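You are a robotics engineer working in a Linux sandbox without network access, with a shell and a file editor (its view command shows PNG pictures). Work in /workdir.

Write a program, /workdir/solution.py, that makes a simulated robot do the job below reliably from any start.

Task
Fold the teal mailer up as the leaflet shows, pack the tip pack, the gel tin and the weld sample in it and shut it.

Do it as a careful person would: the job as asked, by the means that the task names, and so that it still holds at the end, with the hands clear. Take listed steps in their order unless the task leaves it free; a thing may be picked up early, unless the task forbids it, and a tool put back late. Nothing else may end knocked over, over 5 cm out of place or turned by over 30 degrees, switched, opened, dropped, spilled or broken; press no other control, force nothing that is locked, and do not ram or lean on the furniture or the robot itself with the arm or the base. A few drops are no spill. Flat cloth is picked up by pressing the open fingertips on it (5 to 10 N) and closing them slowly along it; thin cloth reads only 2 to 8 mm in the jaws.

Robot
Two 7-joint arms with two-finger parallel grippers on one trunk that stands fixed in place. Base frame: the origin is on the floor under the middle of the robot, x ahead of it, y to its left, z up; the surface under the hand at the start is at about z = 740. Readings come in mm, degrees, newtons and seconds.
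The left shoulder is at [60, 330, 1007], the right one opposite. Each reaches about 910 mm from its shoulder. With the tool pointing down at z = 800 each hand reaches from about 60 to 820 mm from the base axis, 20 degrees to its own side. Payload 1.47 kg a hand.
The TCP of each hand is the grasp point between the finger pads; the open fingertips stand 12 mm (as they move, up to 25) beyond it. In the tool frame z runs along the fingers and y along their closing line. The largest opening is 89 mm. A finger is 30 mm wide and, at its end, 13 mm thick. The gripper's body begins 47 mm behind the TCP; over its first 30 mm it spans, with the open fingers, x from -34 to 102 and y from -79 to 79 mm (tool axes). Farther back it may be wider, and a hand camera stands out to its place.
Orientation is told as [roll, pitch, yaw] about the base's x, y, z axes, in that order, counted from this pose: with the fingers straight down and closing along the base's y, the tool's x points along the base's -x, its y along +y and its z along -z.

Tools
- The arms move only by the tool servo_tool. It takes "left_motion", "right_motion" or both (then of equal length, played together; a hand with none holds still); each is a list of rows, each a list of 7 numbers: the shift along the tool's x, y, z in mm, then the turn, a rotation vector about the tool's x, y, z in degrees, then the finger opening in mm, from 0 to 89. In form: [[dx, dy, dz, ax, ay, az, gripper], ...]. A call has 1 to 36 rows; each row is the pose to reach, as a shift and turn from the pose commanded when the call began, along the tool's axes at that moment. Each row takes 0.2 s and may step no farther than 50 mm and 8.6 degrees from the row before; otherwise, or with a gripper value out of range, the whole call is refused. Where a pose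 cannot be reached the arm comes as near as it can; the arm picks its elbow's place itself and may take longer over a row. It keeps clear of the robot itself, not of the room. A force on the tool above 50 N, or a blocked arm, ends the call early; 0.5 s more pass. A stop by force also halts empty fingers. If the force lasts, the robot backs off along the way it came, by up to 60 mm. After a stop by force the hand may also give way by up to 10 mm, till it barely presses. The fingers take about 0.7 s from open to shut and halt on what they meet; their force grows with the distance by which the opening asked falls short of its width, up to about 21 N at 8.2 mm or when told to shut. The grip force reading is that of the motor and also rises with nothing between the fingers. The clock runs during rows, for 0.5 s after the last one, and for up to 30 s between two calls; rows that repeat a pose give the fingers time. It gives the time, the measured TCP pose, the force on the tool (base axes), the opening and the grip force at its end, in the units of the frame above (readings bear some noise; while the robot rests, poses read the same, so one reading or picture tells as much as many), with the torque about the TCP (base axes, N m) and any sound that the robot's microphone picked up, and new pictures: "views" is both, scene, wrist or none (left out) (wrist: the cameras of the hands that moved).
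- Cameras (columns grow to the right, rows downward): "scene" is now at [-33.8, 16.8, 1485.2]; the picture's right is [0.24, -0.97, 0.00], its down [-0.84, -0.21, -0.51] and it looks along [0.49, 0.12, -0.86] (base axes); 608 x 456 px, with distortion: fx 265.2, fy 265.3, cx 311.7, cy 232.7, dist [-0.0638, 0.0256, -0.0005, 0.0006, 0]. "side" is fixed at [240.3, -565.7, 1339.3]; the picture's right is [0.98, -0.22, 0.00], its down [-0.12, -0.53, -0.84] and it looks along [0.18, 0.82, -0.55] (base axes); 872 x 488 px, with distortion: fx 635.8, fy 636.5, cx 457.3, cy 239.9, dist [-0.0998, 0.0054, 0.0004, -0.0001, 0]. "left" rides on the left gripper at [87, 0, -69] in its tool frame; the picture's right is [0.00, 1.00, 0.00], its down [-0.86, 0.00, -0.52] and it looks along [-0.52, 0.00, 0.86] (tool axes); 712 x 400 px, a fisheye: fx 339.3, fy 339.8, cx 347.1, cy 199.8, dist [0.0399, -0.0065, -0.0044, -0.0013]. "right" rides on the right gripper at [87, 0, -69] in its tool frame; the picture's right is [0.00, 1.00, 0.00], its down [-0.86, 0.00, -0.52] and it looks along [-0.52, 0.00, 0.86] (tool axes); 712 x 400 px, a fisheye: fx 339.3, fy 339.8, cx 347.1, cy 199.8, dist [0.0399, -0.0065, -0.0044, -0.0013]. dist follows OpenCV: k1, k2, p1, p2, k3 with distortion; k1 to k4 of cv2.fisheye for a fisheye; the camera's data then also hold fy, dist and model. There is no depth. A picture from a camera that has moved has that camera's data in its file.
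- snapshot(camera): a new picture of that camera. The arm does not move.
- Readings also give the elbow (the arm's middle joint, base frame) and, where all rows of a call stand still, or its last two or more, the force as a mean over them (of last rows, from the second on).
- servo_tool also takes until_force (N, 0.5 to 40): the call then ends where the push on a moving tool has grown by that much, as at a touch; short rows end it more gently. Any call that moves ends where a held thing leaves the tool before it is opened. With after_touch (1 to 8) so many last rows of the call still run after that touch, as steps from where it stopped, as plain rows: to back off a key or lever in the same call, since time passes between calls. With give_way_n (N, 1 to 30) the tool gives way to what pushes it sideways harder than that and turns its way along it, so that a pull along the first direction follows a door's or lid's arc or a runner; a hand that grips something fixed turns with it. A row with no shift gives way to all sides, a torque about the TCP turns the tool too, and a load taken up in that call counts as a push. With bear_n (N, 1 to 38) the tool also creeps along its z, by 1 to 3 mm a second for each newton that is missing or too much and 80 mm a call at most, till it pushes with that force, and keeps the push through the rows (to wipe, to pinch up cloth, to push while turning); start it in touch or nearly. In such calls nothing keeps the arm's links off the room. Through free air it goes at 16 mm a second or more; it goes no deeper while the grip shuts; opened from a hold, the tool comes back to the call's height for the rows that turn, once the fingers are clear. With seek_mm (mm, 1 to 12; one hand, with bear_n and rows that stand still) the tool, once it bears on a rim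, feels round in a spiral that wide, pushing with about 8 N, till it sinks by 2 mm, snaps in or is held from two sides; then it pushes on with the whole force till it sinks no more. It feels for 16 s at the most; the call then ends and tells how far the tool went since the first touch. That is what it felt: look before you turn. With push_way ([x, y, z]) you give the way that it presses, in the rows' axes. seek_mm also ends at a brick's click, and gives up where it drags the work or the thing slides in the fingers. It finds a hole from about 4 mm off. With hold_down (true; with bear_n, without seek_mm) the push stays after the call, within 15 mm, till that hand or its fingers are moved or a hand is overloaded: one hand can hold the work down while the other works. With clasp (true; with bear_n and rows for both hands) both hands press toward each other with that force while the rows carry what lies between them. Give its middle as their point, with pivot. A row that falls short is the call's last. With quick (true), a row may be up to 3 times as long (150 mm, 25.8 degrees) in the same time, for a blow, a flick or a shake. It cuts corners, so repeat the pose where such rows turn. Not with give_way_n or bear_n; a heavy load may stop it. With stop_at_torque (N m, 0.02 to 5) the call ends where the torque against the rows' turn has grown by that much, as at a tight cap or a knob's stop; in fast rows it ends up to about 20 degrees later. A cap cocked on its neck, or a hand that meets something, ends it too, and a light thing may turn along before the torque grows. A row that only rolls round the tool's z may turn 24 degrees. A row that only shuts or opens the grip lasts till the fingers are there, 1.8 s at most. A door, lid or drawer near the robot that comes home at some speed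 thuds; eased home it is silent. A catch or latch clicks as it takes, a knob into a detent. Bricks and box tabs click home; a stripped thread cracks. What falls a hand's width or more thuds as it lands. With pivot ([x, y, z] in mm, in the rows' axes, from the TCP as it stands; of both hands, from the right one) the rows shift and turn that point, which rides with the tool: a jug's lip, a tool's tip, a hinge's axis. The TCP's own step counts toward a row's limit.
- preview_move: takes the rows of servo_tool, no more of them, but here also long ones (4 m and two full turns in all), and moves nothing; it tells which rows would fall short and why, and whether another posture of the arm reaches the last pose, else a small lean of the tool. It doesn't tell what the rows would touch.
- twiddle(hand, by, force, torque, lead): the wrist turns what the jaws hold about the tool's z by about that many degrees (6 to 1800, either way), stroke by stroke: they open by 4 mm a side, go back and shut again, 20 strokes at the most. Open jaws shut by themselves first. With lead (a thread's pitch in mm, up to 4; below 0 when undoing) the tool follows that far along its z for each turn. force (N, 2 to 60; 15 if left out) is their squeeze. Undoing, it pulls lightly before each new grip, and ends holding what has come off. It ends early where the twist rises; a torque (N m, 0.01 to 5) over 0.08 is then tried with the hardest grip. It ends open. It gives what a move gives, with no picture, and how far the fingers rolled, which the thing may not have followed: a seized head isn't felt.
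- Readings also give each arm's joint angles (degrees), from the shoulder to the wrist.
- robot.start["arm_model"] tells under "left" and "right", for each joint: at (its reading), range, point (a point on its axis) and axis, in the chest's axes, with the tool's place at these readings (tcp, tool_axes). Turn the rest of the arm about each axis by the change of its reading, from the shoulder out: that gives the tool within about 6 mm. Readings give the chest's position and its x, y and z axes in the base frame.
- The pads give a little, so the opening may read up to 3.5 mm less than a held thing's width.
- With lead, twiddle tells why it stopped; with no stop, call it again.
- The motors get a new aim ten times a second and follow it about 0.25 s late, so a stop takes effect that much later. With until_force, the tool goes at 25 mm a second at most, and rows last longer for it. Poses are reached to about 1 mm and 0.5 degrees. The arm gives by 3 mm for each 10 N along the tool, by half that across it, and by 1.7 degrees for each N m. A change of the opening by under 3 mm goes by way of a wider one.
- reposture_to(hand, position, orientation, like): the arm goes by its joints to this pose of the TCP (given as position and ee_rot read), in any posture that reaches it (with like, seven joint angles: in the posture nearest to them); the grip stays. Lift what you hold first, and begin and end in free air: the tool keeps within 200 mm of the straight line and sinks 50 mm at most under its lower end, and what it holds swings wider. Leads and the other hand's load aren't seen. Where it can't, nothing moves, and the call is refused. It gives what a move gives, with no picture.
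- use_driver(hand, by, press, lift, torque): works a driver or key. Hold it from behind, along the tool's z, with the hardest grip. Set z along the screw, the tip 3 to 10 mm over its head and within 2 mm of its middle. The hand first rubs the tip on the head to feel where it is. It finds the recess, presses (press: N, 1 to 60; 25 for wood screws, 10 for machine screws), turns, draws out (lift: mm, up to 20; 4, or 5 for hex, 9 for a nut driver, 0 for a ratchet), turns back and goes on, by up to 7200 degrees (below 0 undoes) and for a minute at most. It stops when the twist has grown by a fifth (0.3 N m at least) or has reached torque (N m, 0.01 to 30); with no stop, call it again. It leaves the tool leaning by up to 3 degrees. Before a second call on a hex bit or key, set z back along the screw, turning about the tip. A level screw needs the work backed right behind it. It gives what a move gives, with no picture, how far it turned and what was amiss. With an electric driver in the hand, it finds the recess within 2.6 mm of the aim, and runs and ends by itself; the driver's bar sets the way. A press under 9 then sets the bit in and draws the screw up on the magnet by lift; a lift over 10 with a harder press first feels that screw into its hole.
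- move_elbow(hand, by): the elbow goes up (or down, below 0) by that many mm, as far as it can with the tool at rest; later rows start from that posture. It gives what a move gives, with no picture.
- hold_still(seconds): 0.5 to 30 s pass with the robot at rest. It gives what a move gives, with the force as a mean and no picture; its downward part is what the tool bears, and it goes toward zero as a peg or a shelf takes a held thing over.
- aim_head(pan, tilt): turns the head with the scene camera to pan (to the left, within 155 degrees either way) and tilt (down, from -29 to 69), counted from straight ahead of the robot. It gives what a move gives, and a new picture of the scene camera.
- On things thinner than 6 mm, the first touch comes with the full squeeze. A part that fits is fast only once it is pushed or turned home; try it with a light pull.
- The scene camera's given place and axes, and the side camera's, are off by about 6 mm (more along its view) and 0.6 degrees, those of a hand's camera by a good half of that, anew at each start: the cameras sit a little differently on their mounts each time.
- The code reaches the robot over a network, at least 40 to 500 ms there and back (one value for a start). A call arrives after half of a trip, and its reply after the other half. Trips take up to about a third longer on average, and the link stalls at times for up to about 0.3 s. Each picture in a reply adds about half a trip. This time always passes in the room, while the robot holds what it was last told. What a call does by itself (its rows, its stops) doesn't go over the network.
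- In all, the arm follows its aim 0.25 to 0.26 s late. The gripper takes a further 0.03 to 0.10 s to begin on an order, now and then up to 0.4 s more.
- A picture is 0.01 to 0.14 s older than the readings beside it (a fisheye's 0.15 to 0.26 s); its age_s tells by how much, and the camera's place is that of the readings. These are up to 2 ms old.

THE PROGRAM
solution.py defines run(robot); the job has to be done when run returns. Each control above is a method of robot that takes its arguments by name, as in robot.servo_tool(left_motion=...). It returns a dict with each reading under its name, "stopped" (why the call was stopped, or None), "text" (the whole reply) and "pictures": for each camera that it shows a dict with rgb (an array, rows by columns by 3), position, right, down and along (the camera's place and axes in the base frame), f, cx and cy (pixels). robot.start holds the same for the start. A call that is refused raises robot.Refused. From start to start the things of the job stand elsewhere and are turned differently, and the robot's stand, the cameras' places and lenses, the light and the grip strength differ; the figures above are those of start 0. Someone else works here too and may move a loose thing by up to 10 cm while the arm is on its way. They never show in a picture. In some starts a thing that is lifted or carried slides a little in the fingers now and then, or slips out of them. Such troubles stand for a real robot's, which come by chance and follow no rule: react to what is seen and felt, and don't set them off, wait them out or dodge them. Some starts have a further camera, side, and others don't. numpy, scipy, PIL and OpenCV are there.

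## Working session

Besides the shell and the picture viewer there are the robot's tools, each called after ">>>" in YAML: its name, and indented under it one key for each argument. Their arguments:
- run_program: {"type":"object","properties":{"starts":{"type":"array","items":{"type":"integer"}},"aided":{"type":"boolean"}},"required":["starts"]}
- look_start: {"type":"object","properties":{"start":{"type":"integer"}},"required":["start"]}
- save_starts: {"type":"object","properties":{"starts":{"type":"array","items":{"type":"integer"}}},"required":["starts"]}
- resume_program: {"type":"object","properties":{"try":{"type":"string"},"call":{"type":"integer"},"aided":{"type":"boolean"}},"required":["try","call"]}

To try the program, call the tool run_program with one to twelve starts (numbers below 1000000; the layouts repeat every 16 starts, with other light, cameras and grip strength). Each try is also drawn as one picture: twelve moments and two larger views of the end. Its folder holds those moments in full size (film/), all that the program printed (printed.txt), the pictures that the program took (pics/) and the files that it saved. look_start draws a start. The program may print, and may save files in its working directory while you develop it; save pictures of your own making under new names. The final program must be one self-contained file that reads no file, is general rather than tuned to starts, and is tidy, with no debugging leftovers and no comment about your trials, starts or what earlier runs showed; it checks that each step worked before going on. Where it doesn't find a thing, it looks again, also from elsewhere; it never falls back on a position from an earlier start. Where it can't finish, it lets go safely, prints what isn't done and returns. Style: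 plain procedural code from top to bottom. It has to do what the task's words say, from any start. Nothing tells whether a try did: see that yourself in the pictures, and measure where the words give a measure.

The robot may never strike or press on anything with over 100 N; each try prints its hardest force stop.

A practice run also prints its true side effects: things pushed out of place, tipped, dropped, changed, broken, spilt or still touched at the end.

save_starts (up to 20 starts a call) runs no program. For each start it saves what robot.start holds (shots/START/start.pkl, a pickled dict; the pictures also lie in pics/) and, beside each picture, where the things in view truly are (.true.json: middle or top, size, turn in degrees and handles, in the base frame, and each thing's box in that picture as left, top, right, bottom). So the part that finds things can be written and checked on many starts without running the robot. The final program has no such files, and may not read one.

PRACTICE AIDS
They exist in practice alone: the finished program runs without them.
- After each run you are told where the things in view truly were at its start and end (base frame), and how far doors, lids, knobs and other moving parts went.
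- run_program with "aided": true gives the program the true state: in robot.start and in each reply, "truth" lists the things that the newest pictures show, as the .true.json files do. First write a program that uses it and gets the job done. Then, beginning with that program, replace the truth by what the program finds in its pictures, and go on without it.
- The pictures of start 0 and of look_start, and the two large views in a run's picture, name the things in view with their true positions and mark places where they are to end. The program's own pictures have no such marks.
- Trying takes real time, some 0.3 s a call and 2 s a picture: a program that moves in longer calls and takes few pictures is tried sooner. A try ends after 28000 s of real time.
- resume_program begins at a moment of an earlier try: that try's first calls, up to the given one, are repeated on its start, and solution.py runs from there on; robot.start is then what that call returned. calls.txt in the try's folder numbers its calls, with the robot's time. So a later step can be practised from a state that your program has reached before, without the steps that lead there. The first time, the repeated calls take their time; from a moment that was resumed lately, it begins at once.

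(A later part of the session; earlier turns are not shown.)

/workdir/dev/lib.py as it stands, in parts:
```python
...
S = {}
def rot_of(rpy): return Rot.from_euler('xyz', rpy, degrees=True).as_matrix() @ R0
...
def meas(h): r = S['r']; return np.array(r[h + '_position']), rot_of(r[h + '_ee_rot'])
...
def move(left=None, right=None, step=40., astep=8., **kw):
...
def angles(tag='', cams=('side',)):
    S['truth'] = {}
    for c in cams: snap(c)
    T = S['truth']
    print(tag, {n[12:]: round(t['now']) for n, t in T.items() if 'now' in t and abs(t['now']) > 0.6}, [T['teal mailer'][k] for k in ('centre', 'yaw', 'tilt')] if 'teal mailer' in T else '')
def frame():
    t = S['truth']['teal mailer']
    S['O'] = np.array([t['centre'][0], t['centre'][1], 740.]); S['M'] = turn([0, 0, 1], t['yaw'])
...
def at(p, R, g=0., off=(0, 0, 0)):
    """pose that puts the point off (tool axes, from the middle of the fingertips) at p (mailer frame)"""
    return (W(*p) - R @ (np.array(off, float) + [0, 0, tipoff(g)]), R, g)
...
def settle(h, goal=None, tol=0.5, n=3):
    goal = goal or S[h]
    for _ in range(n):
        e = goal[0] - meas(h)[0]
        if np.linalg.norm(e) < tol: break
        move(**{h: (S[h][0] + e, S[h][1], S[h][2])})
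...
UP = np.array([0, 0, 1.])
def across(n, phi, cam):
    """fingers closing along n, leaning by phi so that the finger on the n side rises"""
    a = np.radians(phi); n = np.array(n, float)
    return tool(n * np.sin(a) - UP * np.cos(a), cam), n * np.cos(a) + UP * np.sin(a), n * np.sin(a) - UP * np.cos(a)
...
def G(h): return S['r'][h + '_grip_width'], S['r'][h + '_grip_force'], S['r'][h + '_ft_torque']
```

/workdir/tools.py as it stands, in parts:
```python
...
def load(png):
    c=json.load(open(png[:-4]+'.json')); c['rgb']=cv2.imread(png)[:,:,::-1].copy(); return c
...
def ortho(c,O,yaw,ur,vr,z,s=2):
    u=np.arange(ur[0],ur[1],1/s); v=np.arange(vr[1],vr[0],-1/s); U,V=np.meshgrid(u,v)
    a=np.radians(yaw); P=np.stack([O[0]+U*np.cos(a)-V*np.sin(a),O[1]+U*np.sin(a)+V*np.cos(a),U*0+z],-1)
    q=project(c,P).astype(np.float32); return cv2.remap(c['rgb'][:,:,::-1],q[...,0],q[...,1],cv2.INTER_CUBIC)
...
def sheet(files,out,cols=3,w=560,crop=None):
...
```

```bash
cd /workdir; ls; ls dev runs; cat dev/lib.py; cat dev/e10.py; cat tools.py; cat mk.sh lg
```

```text
__pycache__
dev
lg
mk.sh
pics
runs
shots
solution.py
start0
tmp
tools.py
dev:
e1.py
e10.py
e2.py
e3.py
e4.py
e5.py
e6.py
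e7.py
e8.py
e9.py
lib.py

runs:
002_start0
003_start0
004_start0
005_start0
006_start0
007_start0
008_start0
009_start4
010_start4
011_start4
012_start4
013_start3
014_start3
015_start0
016_start0
import numpy as np, cv2, pickle, time
from scipy.spatial.transform import Rotation as Rot
np.set_printoptions(precision=1, suppress=True, linewidth=200)
R0 = np.diag([-1., 1., -1.])
HANDS = ('left', 'right')
S = {}
def rot_of(rpy): return Rot.from_euler('xyz', rpy, degrees=True).as_matrix() @ R0
def rpy_of(R): return Rot.from_matrix(R @ R0).as_euler('xyz', degrees=True)
def turn(axis, deg):
    a = np.array(axis, float); return Rot.from_rotvec(a / np.linalg.norm(a) * np.radians(deg)).as_matrix()
def meas(h): r = S['r']; return np.array(r[h + '_position']), rot_of(r[h + '_ee_rot'])
LOG = open('log.txt', 'w', buffering=1)
def print(*a): LOG.write(' '.join(str(x) for x in a) + '\n')
class Abort(Exception): pass
def run(robot):
    init(robot)
    try: main(robot)
    except Abort:
        print('ABORT'); st('', 'left'); st('', 'right'); angles('abort', ('side', 'scene'))
def init(robot):
    S['robot'] = robot; S['r'] = robot.start; S['n'] = 0; S['truth'] = {}
    for h in HANDS:
        S[h] = meas(h) + (min(89., robot.start[h + '_grip_width']),)
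    note(robot.start)
def note(r):
    if 'left_position' in r: S['r'] = r
    for t in r.get('truth', []) or []: S['truth'][t['name']] = t
    return r
def rows_between(a, b, n):
    rv = Rot.from_matrix(a[1].T @ b[1]).as_rotvec()
    return [(a[0] + (b[0] - a[0]) * k / n, a[1] @ Rot.from_rotvec(rv * k / n).as_matrix(), a[2] + (b[2] - a[2]) * k / n) for k in range(1, n + 1)]
def move(left=None, right=None, step=40., astep=8., **kw):
    ways = {h: (w if isinstance(w, list) else [w]) for h, w in zip(HANDS, (left, right)) if w is not None}
    m = max(len(w) for w in ways.values())
    last = {h: S[h] for h in ways}; rows = {h: [] for h in ways}
    for i in range(m):
        nxt = {}
        for h, w in ways.items():
            q = w[min(i, len(w) - 1)]
            nxt[h] = (np.array(q[0], float) if q[0] is not None else last[h][0], q[1] if q[1] is not None else last[h][1], q[2] if q[2] is not None else last[h][2])
        n = max(max(np.linalg.norm(nxt[h][0] - last[h][0]) / step, np.degrees(Rot.from_matrix(last[h][1].T @ nxt[h][1]).magnitude()) / astep) for h in ways)
        n = max(1, int(np.ceil(n - 1e-6)))
        for h in ways: rows[h] += rows_between(last[h], nxt[h], n)
        last = nxt
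    total = len(next(iter(rows.values())))
    for s in range(0, total, 36):
        args = {}
        for h in ways:
            p, R, _ = S[h]
            args[h + '_motion'] = [[*(R.T @ (q[0] - p)).tolist(), *Rot.from_matrix(R.T @ q[1]).as_rotvec(degrees=True).tolist(), float(np.clip(q[2], 0, 89))] for q in rows[h][s:s + 36]]
        r = note(S['robot'].servo_tool(**args, **kw)); S['n'] += 1
        for h in ways:
            S[h] = rows[h][s:s + 36][-1]
            p, R = meas(h)
            err = np.linalg.norm(p - S[h][0]); aerr = np.degrees(Rot.from_matrix(R.T @ S[h][1]).magnitude())
            if r['stopped'] or 'out of reach' in r['text'] or 'bear_n' in kw:
                if 'out of reach' in r['text'] or 'passed its limit' in r['text'] or not ('until_force' in kw or 'bear_n' in kw):
                    print('  !!', h, 'err', round(err, 1), round(aerr, 1), r['stopped'], extra(r)[:200])
                    if S.get('strict', True) and 'held thing' not in r['text']: raise Abort()
                S[h] = (p, R, S[h][2])
        if r['stopped']:
            if 'as much as was asked' not in r['stopped']: print('  stop:', r['stopped'][:120])
            break
    return r
def extra(r):
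    skip = ('clock', 'left_', 'right_', 'chest', 'head')
    return ' | '.join(l for l in r['text'].split('\n') if not l.startswith(skip))
def repose(h, p, R, like=None):
    kw = {} if like is None else {'like': list(like)}
    r = note(S['robot'].reposture_to(hand=h, position=[float(x) for x in p], orientation=rpy_of(R).tolist(), **kw))
    S[h] = meas(h) + (S[h][2],)
    return r
def snap(cam, name=None):
    r = note(S['robot'].snapshot(camera=cam)); pic = r['pictures'][cam]
    if name: pickle.dump(pic, open(name + '.pkl', 'wb'))
    return pic
def show(tag, h):
    r = S['r']; print(tag, h, 'p', np.array(r[h + '_position']), 'rot', r[h + '_ee_rot'], 'F', r[h + '_contact_force'], 'g', r[h + '_grip_width'], 'q', np.round(r[h + '_joint angles']).astype(int), extra(r))
def angles(tag='', cams=('side',)):
    S['truth'] = {}
    for c in cams: snap(c)
    T = S['truth']
    print(tag, {n[12:]: round(t['now']) for n, t in T.items() if 'now' in t and abs(t['now']) > 0.6}, [T['teal mailer'][k] for k in ('centre', 'yaw', 'tilt')] if 'teal mailer' in T else '')
def frame():
    t = S['truth']['teal mailer']
    S['O'] = np.array([t['centre'][0], t['centre'][1], 740.]); S['M'] = turn([0, 0, 1], t['yaw'])
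def W(u, v, z): return S['O'] + S['M'] @ np.array([u, v, z], float)
def tipoff(g): return float(np.sqrt(55 ** 2 - (g / 2 - 8.1) ** 2) - 29.7)
def tool(z, x):
    """orientation from finger direction and camera side, in the mailer frame"""
    z = np.array(z, float); z /= np.linalg.norm(z); x = np.array(x, float); x -= z * (x @ z); x /= np.linalg.norm(x)
    return S['M'] @ np.column_stack([x, np.cross(z, x), z])
def at(p, R, g=0., off=(0, 0, 0)):
    """pose that puts the point off (tool axes, from the middle of the fingertips) at p (mailer frame)"""
    return (W(*p) - R @ (np.array(off, float) + [0, 0, tipoff(g)]), R, g)
def shift(h, d): return (S[h][0] + S['M'] @ np.array(d, float), S[h][1], S[h][2])
def where(h, off=(0, 0, 0)):
    p, R = meas(h); return S['M'].T @ (p + R @ (np.array(off, float) + [0, 0, tipoff(S[h][2])]) - S['O'])
def force(h): return S['M'].T @ np.array(S['r'][h + '_contact_force'])
def st(tag, h, off=(0,0,0)): print(tag, h, 'tip', where(h, off), 'F', force(h), 'q', np.round(S['r'][h + '_joint angles']).astype(int), (S['r']['stopped'] or '')[:18], S['r'].get('sound', ''))
def settle(h, goal=None, tol=0.5, n=3):
    goal = goal or S[h]
    for _ in range(n):
        e = goal[0] - meas(h)[0]
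        if np.linalg.norm(e) < tol: break
        move(**{h: (S[h][0] + e, S[h][1], S[h][2])})
def press(h, f, way=(0, 0, -1), n=3, **kw):
    return move(**{h: [S[h]] * n}, bear_n=f, push_way=list(S[h][1].T @ S['M'] @ np.array(way, float)), **kw)
def mean_force(h, s=1.5):
    r = note(S['robot'].hold_still(seconds=s)); return np.round(force(h), 2).tolist()

def yaw_now(): return np.degrees(np.arctan2(S['M'][1, 0], S['M'][0, 0]))
def drag(h, goal, yaw, x=(0, -1, 0), uv=(0, 25), f=12, tol=6):
    for it in range(8):
        d = np.array([*goal, 740.]) - S['O']; da = (yaw - yaw_now() + 180) % 360 - 180
        print('drag err', d, round(da, 1))
        if np.linalg.norm(d) < tol and abs(da) < 7: break
        R = tool([0, 0, -1], x)
        move(**{h: at((*uv, 10), R, 89)})
        move(**{h: at((*uv, -5), R, 89)}, until_force=4, step=3); press(h, f)
        c = W(*uv, 0); c1 = np.array([*goal, 740.]) + turn([0, 0, 1], yaw) @ [*uv, 0]
        d = (c1 - c) * 1.4; d *= min(1, 70 / np.linalg.norm(d))
        move(**{h: (S[h][0] + d, turn([0, 0, 1], np.clip(da * 1.4, -30, 30)) @ R, 89)}, step=6, astep=3, bear_n=f); st('dragged', h)
        move(**{h: shift(h, (0, 0, 30))})
        snap(h); frame()
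    move(**{h: shift(h, (0, 0, 60))})

UP = np.array([0, 0, 1.])
def across(n, phi, cam):
    """fingers closing along n, leaning by phi so that the finger on the n side rises"""
    a = np.radians(phi); n = np.array(n, float)
    return tool(n * np.sin(a) - UP * np.cos(a), cam), n * np.cos(a) + UP * np.sin(a), n * np.sin(a) - UP * np.cos(a)
def pinch_pose(h0, n, L, phi, cam, sink, slack, d=4.):
    R, y, z = across(n, phi, cam); n = np.array(n, float); h0 = np.array(h0, float)
    piv = h0 - n * (d + 9) + UP * 3.2
    b = piv + z * 0.8 - (h0 + UP * 0.5)
    s = -b @ y + np.sqrt((b @ y) ** 2 - b @ b + L * L); g = s - 9
    p, R, _ = at(piv + z * 0.8 + y * (9 + g / 2) - UP * sink, R, g + max(slack, 0))
    return p, R, g + slack
def G(h): return S['r'][h + '_grip_width'], S['r'][h + '_grip_force'], S['r'][h + '_ft_torque']
def main(robot):
    frame(); h='right'; n=(0,-1,0); cam=(-1,0,0); h0=(35,-51.5,0)
    move(left=([420,520,1000],rot_of([0,0,0]),0))
    P=lambda phi,sink,slack: pinch_pose(h0,n,58,phi,cam,sink,slack)
    move(right=P(-3,-60,12)); move(right=P(-3,-5,12)); settle(h)
    off=S[h][0]-P(-3,-5,12)[0]
    Q=lambda *a: (P(*a)[0]+off,)+P(*a)[1:]
    move(right=Q(-3,8,12),step=2); st('down',h); print(G(h))
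    move(right=[Q(-3,8,s) for s in (9,6,3,0,-2,-4,-6,-6)]); st('sq',h); print(G(h))
    move(right=[Q(phi,8-phi*.06,-6) for phi in np.arange(-1,41,3.)]); st('roll',h); print(G(h))
    angles('roll',('right',))
    move(right=[Q(40,3,8)]*2+[Q(40,-8,18)]*2)
    angles('free',('right',))
    # straddle
    frame()
    R=across(n,0,cam)[0]
    move(right=at((35,-62,50),R,89)); move(right=at((35,-66,5),R,89),step=10); settle(h); angles('straddle',('right',))
    move(right=[at((35,-51.5-14.5*(g/89)**2,5),R,g) for g in np.arange(85,4,-8.)]+[at((35,-51.5,5),R,0)]*3); st('closed',h); print(G(h)); angles('closed',('right',))
    for a in (0,15,25,35):
        R,y,z=across(n,a,cam)
        move(right=at(np.array([35,-51.5,1.3])-z*(4+a*.25),R,0),astep=4); st('over',h); print(G(h)); angles('over',('right',))
        R,y,z=across(n,a-15,cam)
        move(right=[at(np.array([35,-51.5,1.3])-z*12,R,50)]*3); angles('free',('right',))
        move(right=[at(np.array([35,-51.5,1.3])-z*8,R,0)]*3)
import numpy as np, cv2, json, glob, os, sys
def load(png):
    c=json.load(open(png[:-4]+'.json')); c['rgb']=cv2.imread(png)[:,:,::-1].copy(); return c
def project(c,P):
    P=np.asarray(P,float); d=P-np.array(c['position'])
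    x=d@np.array(c['right']); y=d@np.array(c['down']); z=d@np.array(c['along']); k=c['dist']
    if c['model']=='fisheye':
        r=np.hypot(x,y)+1e-9; t=np.arctan2(r,z); td=t*(1+k[0]*t**2+k[1]*t**4+k[2]*t**6+k[3]*t**8)
        a,b=x/r*td,y/r*td
    else:
        x=x/z;y=y/z;r2=x*x+y*y; s=1+k[0]*r2+k[1]*r2**2+k[4]*r2**3
        a=x*s+2*k[2]*x*y+k[3]*(r2+2*x*x); b=y*s+k[2]*(r2+2*y*y)+2*k[3]*x*y
    return np.stack([c['f']*a+c['cx'],c['fy']*b+c['cy']],-1)
def ortho(c,O,yaw,ur,vr,z,s=2):
    u=np.arange(ur[0],ur[1],1/s); v=np.arange(vr[1],vr[0],-1/s); U,V=np.meshgrid(u,v)
    a=np.radians(yaw); P=np.stack([O[0]+U*np.cos(a)-V*np.sin(a),O[1]+U*np.sin(a)+V*np.cos(a),U*0+z],-1)
    q=project(c,P).astype(np.float32); return cv2.remap(c['rgb'][:,:,::-1],q[...,0],q[...,1],cv2.INTER_CUBIC)
def last(): return sorted(glob.glob('/workdir/runs/*'))[-1]
def sheet(files,out,cols=3,w=560,crop=None):
    ims=[]
    for f in files:
        im=cv2.imread(f)
        if crop and 'side' in f: im=im[crop[1]:crop[3],crop[0]:crop[2]]
        im=cv2.resize(im,(w,int(im.shape[0]*w/im.shape[1])),interpolation=cv2.INTER_CUBIC if w>im.shape[1] else cv2.INTER_AREA)
        cv2.putText(im,os.path.basename(f)[:-4],(5,16),0,.5,(0,255,255),1); ims.append(im)
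    h=max(i.shape[0] for i in ims); ims=[cv2.copyMakeBorder(i,0,h-i.shape[0],0,0,0) for i in ims]
    while len(ims)%cols: ims.append(ims[0]*0)
    cv2.imwrite(out,np.vstack([np.hstack(ims[i:i+cols]) for i in range(0,len(ims),cols)]))
#!/bin/bash
cd /workdir; cat dev/lib.py "${@/#/dev/}" > solution.py; python3 -m py_compile solution.py
#!/bin/bash
d=$(ls -d /workdir/runs/* | tail -${1:-1}); for x in $d; do echo "== $x"; cut -c1-${W:-260} $x/log.txt; done
```

```bash
cd /workdir; ./lg; ls runs/016_start0/pics; python3 -c "
import tools,glob
tools.sheet(sorted(glob.glob('runs/016_start0/pics/*.png'))[:6],'tmp/a.png',3,520)"
```

```text
== /workdir/runs/016_start0
down right tip [ 33.3 -78.8   0.9] F [ 7.4 -3.1 16. ] q [ 57  38   8 100 -10  41 -24]  
(77.8, 6.9, [-0.23, 0.53, 0.29])
sq right tip [ 30.7 -81.4   1. ] F [ 5.5 -7.4 17.7] q [ 57  38   8 100 -10  42 -24]  
(59.7, 9.4, [-0.21, 0.46, 0.05])
  !! right err 20.5 32.5 stopped in row 5 (right hand): the held thing left the tool; the commanded pose is now the measured one right joints allow a turn about the tool's z of: [230.0, -170.0] | stopped in row 5 (right hand): the held thing left the tool; the
  stop: stopped in row 5 (right hand): the held thing left the tool; the commanded pose is now the measured one
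roll right tip [ 29.5 -75.7   5.4] F [-0.4 -0.7  2.3] q [ 53  40  10  94  -2  49 -32] stopped in row 5 ( 
(55.1, 0.6, [-0.01, -0.02, 0.01])
roll {'front wall': 1} [[405.0, 235.0, 742.0], -86.0, 0]
free {'front wall': 1} [[405.0, 232.0, 742.0], -86.0, 0]
straddle {'front wall': 1} [[406.0, 231.0, 741.0], -86.0, 0]
closed right tip [ 35.7 -51.5   4. ] F [ 0.1  0.3 -0.1] q [ 53  40   9  95  -8  46 -28]  
(0.0, 17.2, [0.02, 0.02, 0.0])
closed {} [[407.0, 232.0, 741.0], -86.0, 0]
over right tip [ 35.7 -51.5   3.9] F [-0.4 -0.7 -0.3] q [ 53  40   9  95  -8  46 -28]  
(0.0, 17.1, [0.02, 0.01, -0.03])
over {} [[407.0, 232.0, 741.0], -86.0, 0]
free {} [[407.0, 232.0, 741.0], -86.0, 0]
over right tip [ 36.  -49.6   7.4] F [-0.2  0.2  0.1] q [ 46  48  13  80   2  62 -39]  
(0.0, 15.2, [0.0, 0.02, 0.02])
over {} [[408.0, 232.0, 742.0], -86.0, 0]
free {} [[408.0, 232.0, 742.0], -86.0, 0]
over right tip [ 35.1 -47.2   9.3] F [-0.2  0.5  0. ] q [ 43  56  16  67   6  75 -42]  
(0.0, 17.9, [0.03, 0.01, 0.0])
over {} [[408.0, 232.0, 742.0], -86.0, 0]
free {} [[409.0, 233.0, 742.0], -86.0, 0]
over right tip [ 36.  -44.5  11.2] F [ 0.2 -0.2  0.9] q [ 41  68  18  48   8  90 -44]  
(0.0, 17.3, [0.0, -0.06, 0.02])
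over {} [[409.0, 233.0, 742.0], -86.0, 0]
free {} [[411.0, 233.0, 741.0], -86.0, 0]
000_left.json
000_left.png
000_right.json
000_right.png
000_scene.json
000_scene.png
000_side.json
000_side.png
012_right.json
012_right.png
015_right.json
015_right.png
022_right.json
022_right.png
025_right.json
025_right.png
027_right.json
027_right.png
029_right.json
029_right.png
033_right.json
033_right.png
035_right.json
035_right.png
039_right.json
039_right.png
041_right.json
041_right.png
045_right.json
045_right.png
047_right.json
047_right.png
```

View /workdir/start0/pics/000_scene.png

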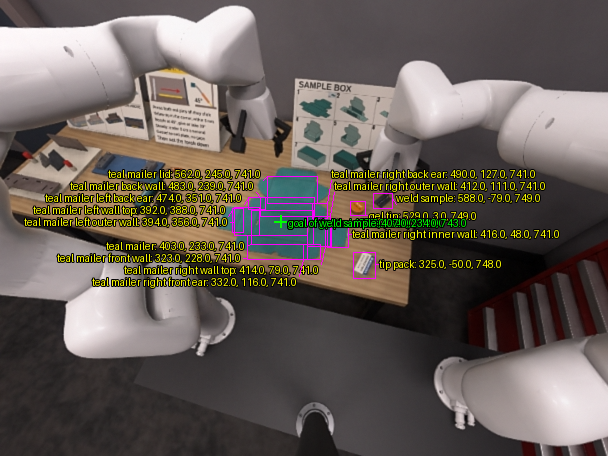

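View /workdir/start0/pics/000_side.png

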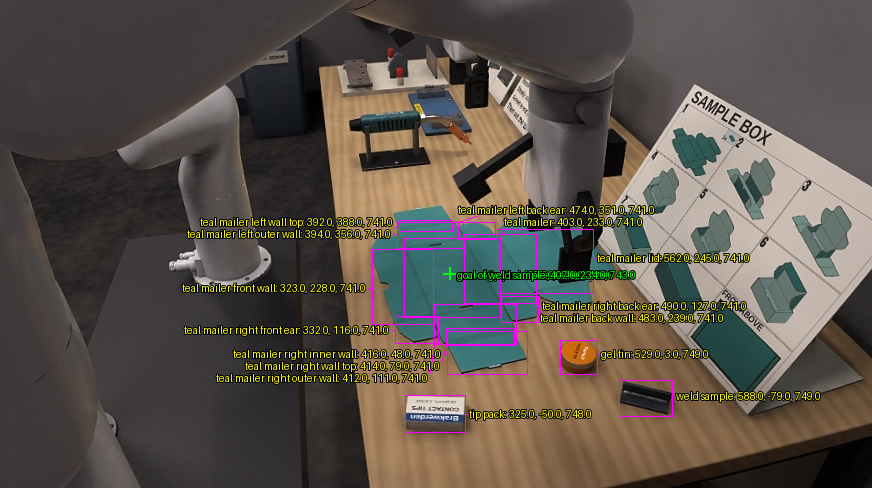

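```bash
cd /workdir; cat runs/012_start4/printed.txt | head -20; python3 - <<'E'
import json,glob,pickle
t=json.load(open('shots/0/pics/000_scene.true.json'))
L=t if isinstance(t,list) else t.get('things',t)
for x in L: print(str(x)[:230])
s=pickle.load(open('shots/0/start.pkl','rb')); print(s['arm_model']['left'])
E
ls tmp
```

```text
{'name': 'teal mailer', 'centre': [403.0, 233.0, 741.0], 'size': [186.0, 103.0, 3.0], 'yaw': -86.0, 'tilt': 0, 'foot_top_z': [740.0, 743.0], 'box': [251, 210, 313, 244]}
{'name': 'tip pack', 'centre': [325.0, -50.0, 748.0], 'size': [70.0, 40.0, 17.0], 'yaw': 165.0, 'tilt': 0, 'foot_top_z': [740.0, 757.0], 'box': [353, 252, 375, 278]}
{'name': 'teal mailer inside', 'top': [407.0, 234.0, 743.0], 'size': [142.0, 76.0], 'yaw': -86.0}
{'name': 'gel tin', 'centre': [529.0, 3.0, 749.0], 'size': [47.0, 47.0, 18.0], 'yaw': -124.0, 'tilt': 0, 'foot_top_z': [740.0, 758.0], 'box': [350, 201, 365, 215]}
{'name': 'weld sample', 'centre': [588.0, -79.0, 749.0], 'size': [60.0, 36.0, 19.0], 'yaw': 147.0, 'tilt': 0, 'foot_top_z': [740.0, 759.0], 'box': [373, 193, 392, 208]}
{'name': 'teal mailer right inner wall', 'centre': [416.0, 48.0, 741.0], 'handles': [[418.0, 27.0, 741.0]], 'moves': 'turns', 'axis': [-1.0, -0.07, 0.0], 'pivot': [414.0, 76.0, 741.0], 'now': -0.0, 'shut_open': [90.0, 0.0], 'box':
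{'name': 'teal mailer right wall top', 'centre': [414.0, 79.0, 741.0], 'moves': 'turns', 'axis': [-1.0, -0.07, 0.0], 'pivot': [414.0, 83.0, 741.0], 'now': -0.0, 'shut_open': [90.0, 0.0], 'box': [325, 220, 331, 246]}
{'name': 'teal mailer right outer wall', 'centre': [412.0, 111.0, 741.0], 'moves': 'turns', 'axis': [-1.0, -0.07, 0.0], 'pivot': [410.0, 140.0, 741.0], 'now': -0.0, 'shut_open': [90.0, 0.0], 'box': [307, 216, 330, 246]}
{'name': 'teal mailer right back ear', 'centre': [490.0, 127.0, 741.0], 'handles': [[487.0, 110.0, 741.0]], 'moves': 'turns', 'axis': [-1.0, -0.07, 0.0], 'pivot': [490.0, 150.0, 741.0], 'now': 0.0, 'shut_open': [90.0, 0.0], 'box':
{'name': 'teal mailer back wall', 'centre': [483.0, 239.0, 741.0], 'moves': 'turns', 'axis': [0.07, -1.0, 0.0], 'pivot': [454.0, 237.0, 741.0], 'now': -0.0, 'shut_open': [90.0, 0.0], 'box': [260, 197, 314, 216]}
{'name': 'teal mailer left back ear', 'centre': [474.0, 351.0, 741.0], 'handles': [[469.0, 368.0, 741.0]], 'moves': 'turns', 'axis': [1.0, 0.07, 0.0], 'pivot': [477.0, 329.0, 741.0], 'now': 0.0, 'shut_open': [90.0, 0.0], 'box': [2
{'name': 'teal mailer left outer wall', 'centre': [394.0, 356.0, 741.0], 'moves': 'turns', 'axis': [1.0, 0.07, 0.0], 'pivot': [396.0, 327.0, 741.0], 'now': -0.0, 'shut_open': [90.0, 0.0], 'box': [234, 207, 259, 235]}
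{'name': 'teal mailer right front ear', 'centre': [332.0, 116.0, 741.0], 'handles': [[337.0, 99.0, 741.0]], 'moves': 'turns', 'axis': [-1.0, -0.07, 0.0], 'pivot': [328.0, 138.0, 741.0], 'now': -0.0, 'shut_open': [90.0, 0.0], 'box'
{'name': 'teal mailer lid', 'centre': [562.0, 245.0, 741.0], 'moves': 'turns', 'axis': [0.07, -1.0, 0.0], 'pivot': [512.0, 241.0, 741.0], 'now': -0.0, 'shut_open': [90.0, 0.0], 'box': [267, 176, 317, 203]}
{'name': 'teal mailer left wall top', 'centre': [392.0, 388.0, 741.0], 'moves': 'turns', 'axis': [1.0, 0.07, 0.0], 'pivot': [392.0, 384.0, 741.0], 'now': -0.0, 'shut_open': [90.0, 0.0], 'box': [232, 208, 243, 232]}
{'name': 'teal mailer front wall', 'centre': [323.0, 228.0, 741.0], 'moves': 'turns', 'axis': [-0.07, 1.0, 0.0], 'pivot': [351.0, 230.0, 741.0], 'now': 0.0, 'shut_open': [90.0, 0.0], 'box': [247, 235, 307, 259]}
{'at': [55.49, -24.36, -39.46, 123.78, -15.68, 76.01, -157.5], 'range': [[-175.0, 175.0], [-116.0, 118.0], [-175.0, 175.0], [-3.0, 181.0], [-175.0, 175.0], [-95.0, 178.0], [-175.0, 175.0]], 'point': [[60.0, 330.0, 0.0], [60.0, 330.0, 0.0], [-8.5, 429.6, 266.9], [39.9, 418.1, 283.6], [371.7, 303.3, 273.2], [371.7, 303.3, 273.2], [441.9, 274.2, 176.2]], 'axis': [[0.0, 0.0, -1.0], [0.824, 0.5666, 0.0], [0.2337, -0.3399, -0.911], [0.3081, 0.9145, -0.2622], [-0.8965, 0.3713, 0.2418], [0.3827, 0.9239, 0.0], [0.0, 0.0, 1.0]], 'slides': [False, False, False, False, False, False, False], 'tcp': [441.9, 274.2, 26.4], 'tool_axes': [[-1.0, 0.0, 0.0], [0.0, 1.0, 0.0], [0.0, 0.0, -1.0]]}
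a.png
b.png
c.png
m0.png
m1.png
```

```bash
cd /workdir; cat > lay.py <<'E'
import json,glob,numpy as np,cv2,tools
def truth(s):
    T={}
    for f in glob.glob(f'shots/{s}/pics/*.true.json'):
        t=json.load(open(f)); L=t if isinstance(t,list) else t.get('things',t)
        for x in L: T[x['name']]=x
    return T
HALF=[(0,-109.5),(112,-107),(138,-92),(138,-55),(151,-52),(215,-45.5),(215,45.5),(151,52),(138,55),(138,92),(112,107),(90,109),(110,130),(123,160),(123,188),(83,202),(78,250),(60,260),(0,260)]
OUT=np.array(HALF+[(-u,v) for u,v in HALF[::-1]])
if __name__=='__main__':
  ims=[]
  for s in range(16):
    T=truth(s); c=tools.load(f'shots/{s}/pics/000_scene.png'); k=.36
    im=tools.ortho(c,(0,0),-90,(-750,400),(100,900),740,k)
    P=lambda x,y:(int((750-y)*k),int((900-x)*k))
    m=T['teal mailer']; a=np.radians(m['yaw']); Rm=np.array([[np.cos(a),-np.sin(a)],[np.sin(a),np.cos(a)]])
    cv2.polylines(im,[np.array([P(*(Rm@q+m['centre'][:2])) for q in OUT])],True,(0,255,255),1)
    for n in ('tip pack','gel tin','weld sample'):
        if n in T: cv2.circle(im,P(*T[n]['centre'][:2]),10,(0,0,255),1)
    cv2.putText(im,f"{s} {m['centre'][:2]} {m['yaw']}",(3,14),0,.45,(255,255,255),1); ims.append(im)
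  cv2.imwrite('tmp/a.png',np.vstack([np.hstack(ims[i:i+4]) for i in range(0,16,4)]))
E
python3 lay.py; cat runs/012_start4/printed.txt; ls runs/012_start4; grep -h -i "side eff\|pushed\|out of place" -r runs/*/*.txt | head
```

```text
calls.txt
film
film.png
log.txt
pics
printed.txt
solution.py
```

View /workdir/tmp/a.png

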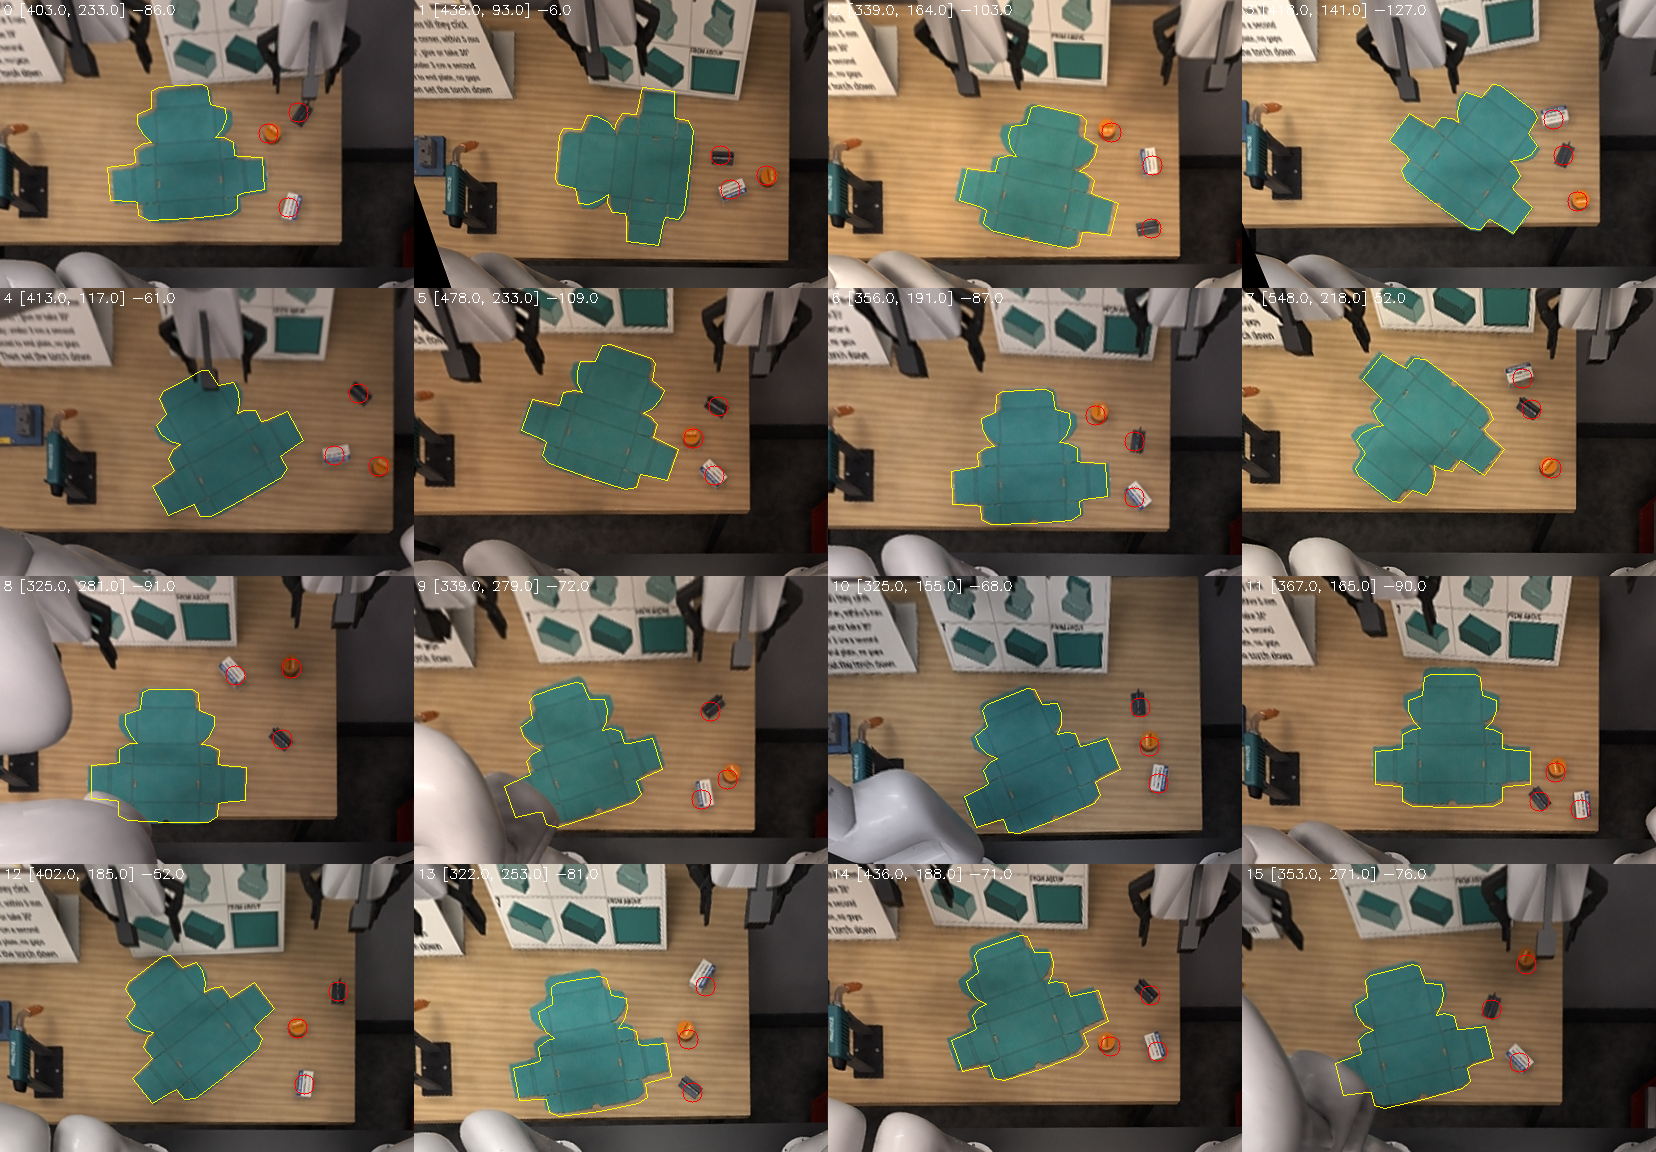

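```bash
cd /workdir; cat >> dev/lib.py <<'E'

def ang():
    T = {t['name']: t for t in S['r'].get('truth', []) or []}
    return ({n[12:]: round(t['now']) for n, t in T.items() if 'now' in t and abs(t['now']) > 0.6}, [T['teal mailer'][k] for k in ('centre', 'yaw', 'tilt')] if 'teal mailer' in T else '')
E
cat > dev/e11.py <<'E'
def P(h0, n, phi, cam, b, g, sink):
    """finger B's outer corner b behind the hinge, opening g"""
    R, y, z = across(n, phi, cam); n = np.array(n, float)
    piv = np.array(h0, float) - n * b + UP * 3.2
    return at(piv + z * 0.8 + y * (9 + g / 2) - UP * sink, R, g)
def pinch(h, h0, n, cam, L, stepwise, sink=9, b=31):
    Q = lambda phi, g, s, sq=0: (P(h0, n, phi, cam, b, g, s)[0] + off, across(n, phi, cam)[0], g - sq)
    off = np.zeros(3)
    move(**{h: Q(-2, 89, -60)}); move(**{h: Q(-2, 89, -5)}); settle(h)
    off = S[h][0] - P(h0, n, -2, cam, b, 89, -5)[0]
    move(**{h: Q(-2, 89, sink)}, step=2); st('down', h); print(G(h))
    e = P(h0, n, -2, cam, b, 89, 0)[0] - meas(h)[0]; print('lat', e); e[2] = 0; off = off + e
    g0 = L + b - 9
    move(**{h: [Q(-2, g, sink) for g in (86, 83)] + [Q(-2, g0, sink, s) for s in (0, 3, 6, 9, 12, 12)]}); st('sq', h); print(G(h), ang())
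    def gap(phi):
        a = np.radians(phi); return b * np.cos(a) + np.sqrt(L * L - (b * np.sin(a) + 2.) ** 2) - 9
    if stepwise:
        for phi in (1, 4, 7, 10, 14, 18, 22, 26, 30):
            r = move(**{h: Q(phi, gap(phi), sink, 12)}); st('roll %d' % phi, h); print(G(h), round(gap(phi), 1), ang())
            if r['stopped']: break
    else:
        move(**{h: [Q(phi, gap(phi), sink, 12) for phi in np.arange(1, 31, 3.)]}); st('roll', h); print(G(h), ang())
    angles('roll', (h,))
    move(**{h: [(None, None, 89)] + [(S[h][0] + UP * 12, None, 89)] * 2 + [(S[h][0] + UP * 100, None, 89)]})
    angles('free', (h,)); frame()
def main(robot):
    frame()
    move(left=([420,520,1000],rot_of([0,0,0]),0))
    pinch('right', (35, -51.5, 0), (0, -1, 0), (-1, 0, 0), 58, True)
    pinch('right', (158, -28, 0), (1, 0, 0), (0, -1, 0), 57, False)
E
./mk.sh e11.py
```

```text
(no output)
```

>>> run_program:
  starts: [0]
  aided: true

```text
start 0: the program ran to its end; ended at 54 s after 31 calls; force stops 0; side effects: none; picture: runs/017_start0/film.png
truly, at the start (base frame, mm): teal mailer middle [403.0, 233.0, 741.0], turned -86.0 degrees; tip pack middle [325.0, -50.0, 748.0], turned 165.0 degrees; teal mailer inside top [407.0, 234.0, 743.0], turned -86.0 degrees; gel tin middle [529.0, 3.0, 749.0], turned -124.0 degrees; weld sample middle [588.0, -79.0, 749.0], turned 147.0 degrees; teal mailer right inner wall middle [416.0, 48.0, 741.0], turned to -0.0 degrees (shut 90.0, open 0.0); teal mailer right wall top middle [414.0, 79.0, 741.0], turned to -0.0 degrees (shut 90.0, open 0.0); teal mailer right outer wall middle [412.0, 111.0, 741.0], turned to -0.0 degrees (shut 90.0, open 0.0); teal mailer right back ear middle [490.0, 127.0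, 741.0], turned to 0.0 degrees (shut 90.0, open 0.0); teal mailer back wall middle [483.0, 239.0, 741.0], turned to -0.0 degrees (shut 90.0, open 0.0); teal mailer left back ear middle [474.0, 351.0, 741.0], turned to 0.0 degrees (shut 90.0, open 0.0); teal mailer left outer wall middle [394.0, 356.0, 741.0], turned to -0.0 degrees (shut 90.0, open 0.0); teal mailer right front ear middle [332.0, 116.0, 741.0], turned to -0.0 degrees (shut 90.0, open 0.0); teal mailer lid middle [562.0, 245.0, 741.0], turned to -0.0 degrees (shut 90.0, open 0.0); teal mailer left wall top middle [392.0, 388.0, 741.0], turned to -0.0 degrees (shut 90.0, open 0.0); teal mailer front wall middle [323.0, 228.0, 741.0], turned to 0.0 degrees (shut 90.0, open 0.0)
truly, at the end (base frame, mm): teal mailer middle [408.0, 246.0, 742.0], turned -86.0 degrees; tip pack middle [325.0, -50.0, 748.0], turned 165.0 degrees; teal mailer inside top [412.0, 246.0, 743.0], turned -86.0 degrees; gel tin middle [529.0, 3.0, 749.0], turned -124.0 degrees; weld sample middle [588.0, -79.0, 749.0], turned 147.0 degrees; teal mailer right inner wall middle [420.0, 60.0, 744.0], turned to 6.0 degrees (shut 90.0, open 0.0); teal mailer right wall top middle [418.0, 92.0, 742.0], turned to 0.0 degrees (shut 90.0, open 0.0); teal mailer right outer wall middle [416.0, 124.0, 742.0], turned to -0.0 degrees (shut 90.0, open 0.0); teal mailer right front ear middle [336.0, 129.0, 742.0], turned to 0.0 degrees (shut 90.0, open 0.0); teal mailer right back ear middle [494.0, 139.0, 742.0], turned to 0.2 degrees (shut 90.0, open 0.0); teal mailer front wall middle [328.0, 241.0, 742.0], turned to 0.5 degrees (shut 90.0, open 0.0); practice torch middle [417.0, 670.0, 801.0], turned -90.0 degrees; teal mailer right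 lid wing middle [574.0, 154.0, 742.0], turned to 0.0 degrees (shut 90.0, open 0.0); teal mailer back wall middle [488.0, 252.0, 742.0], turned to -0.0 degrees (shut 90.0, open 0.0); teal mailer left inner wall middle [395.0, 432.0, 742.0], turned to -0.0 degrees (shut 90.0, open 0.0); teal mailer left wall top middle [397.0, 401.0, 742.0], turned to -0.0 degrees (shut 90.0, open 0.0)
truly, parts that move: teal mailer right inner wall turns from 90 (shut) to 0 (open) degrees: -0 at the start, -0.4 to 23.4 on the way, 6 at the end; teal mailer right wall top turns from 90 (shut) to 0 (open) degrees: -0 at the start, -0 to 13.3 on the way, 0 at the end; teal mailer right outer wall turns from 90 (shut) to 0 (open) degrees: -0 at the start, -0.1 to 0.7 on the way, -0 at the end; teal mailer right back ear turns from 90 (shut) to 0 (open) degrees: 0 at the start, 0 to 0.2 on the way, 0.2 at the end; teal mailer back wall turns from 90 (shut) to 0 (open) degrees: -0 at the start, -0 to 0.1 on the way, -0 at the end; teal mailer left back ear turns from 90 (shut) to 0 (open) degrees: 0 at the start, 0 to 0 on the way, 0 at the end; teal mailer left outer wall turns from 90 (shut) to 0 (open) degrees: -0 at the start, -0 to 0.5 on the way, 0.1 at the end; teal mailer right front ear turns from 90 (shut) to 0 (open) degrees: -0 at the start, -0 to -0 on the way, 0 at the end
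```

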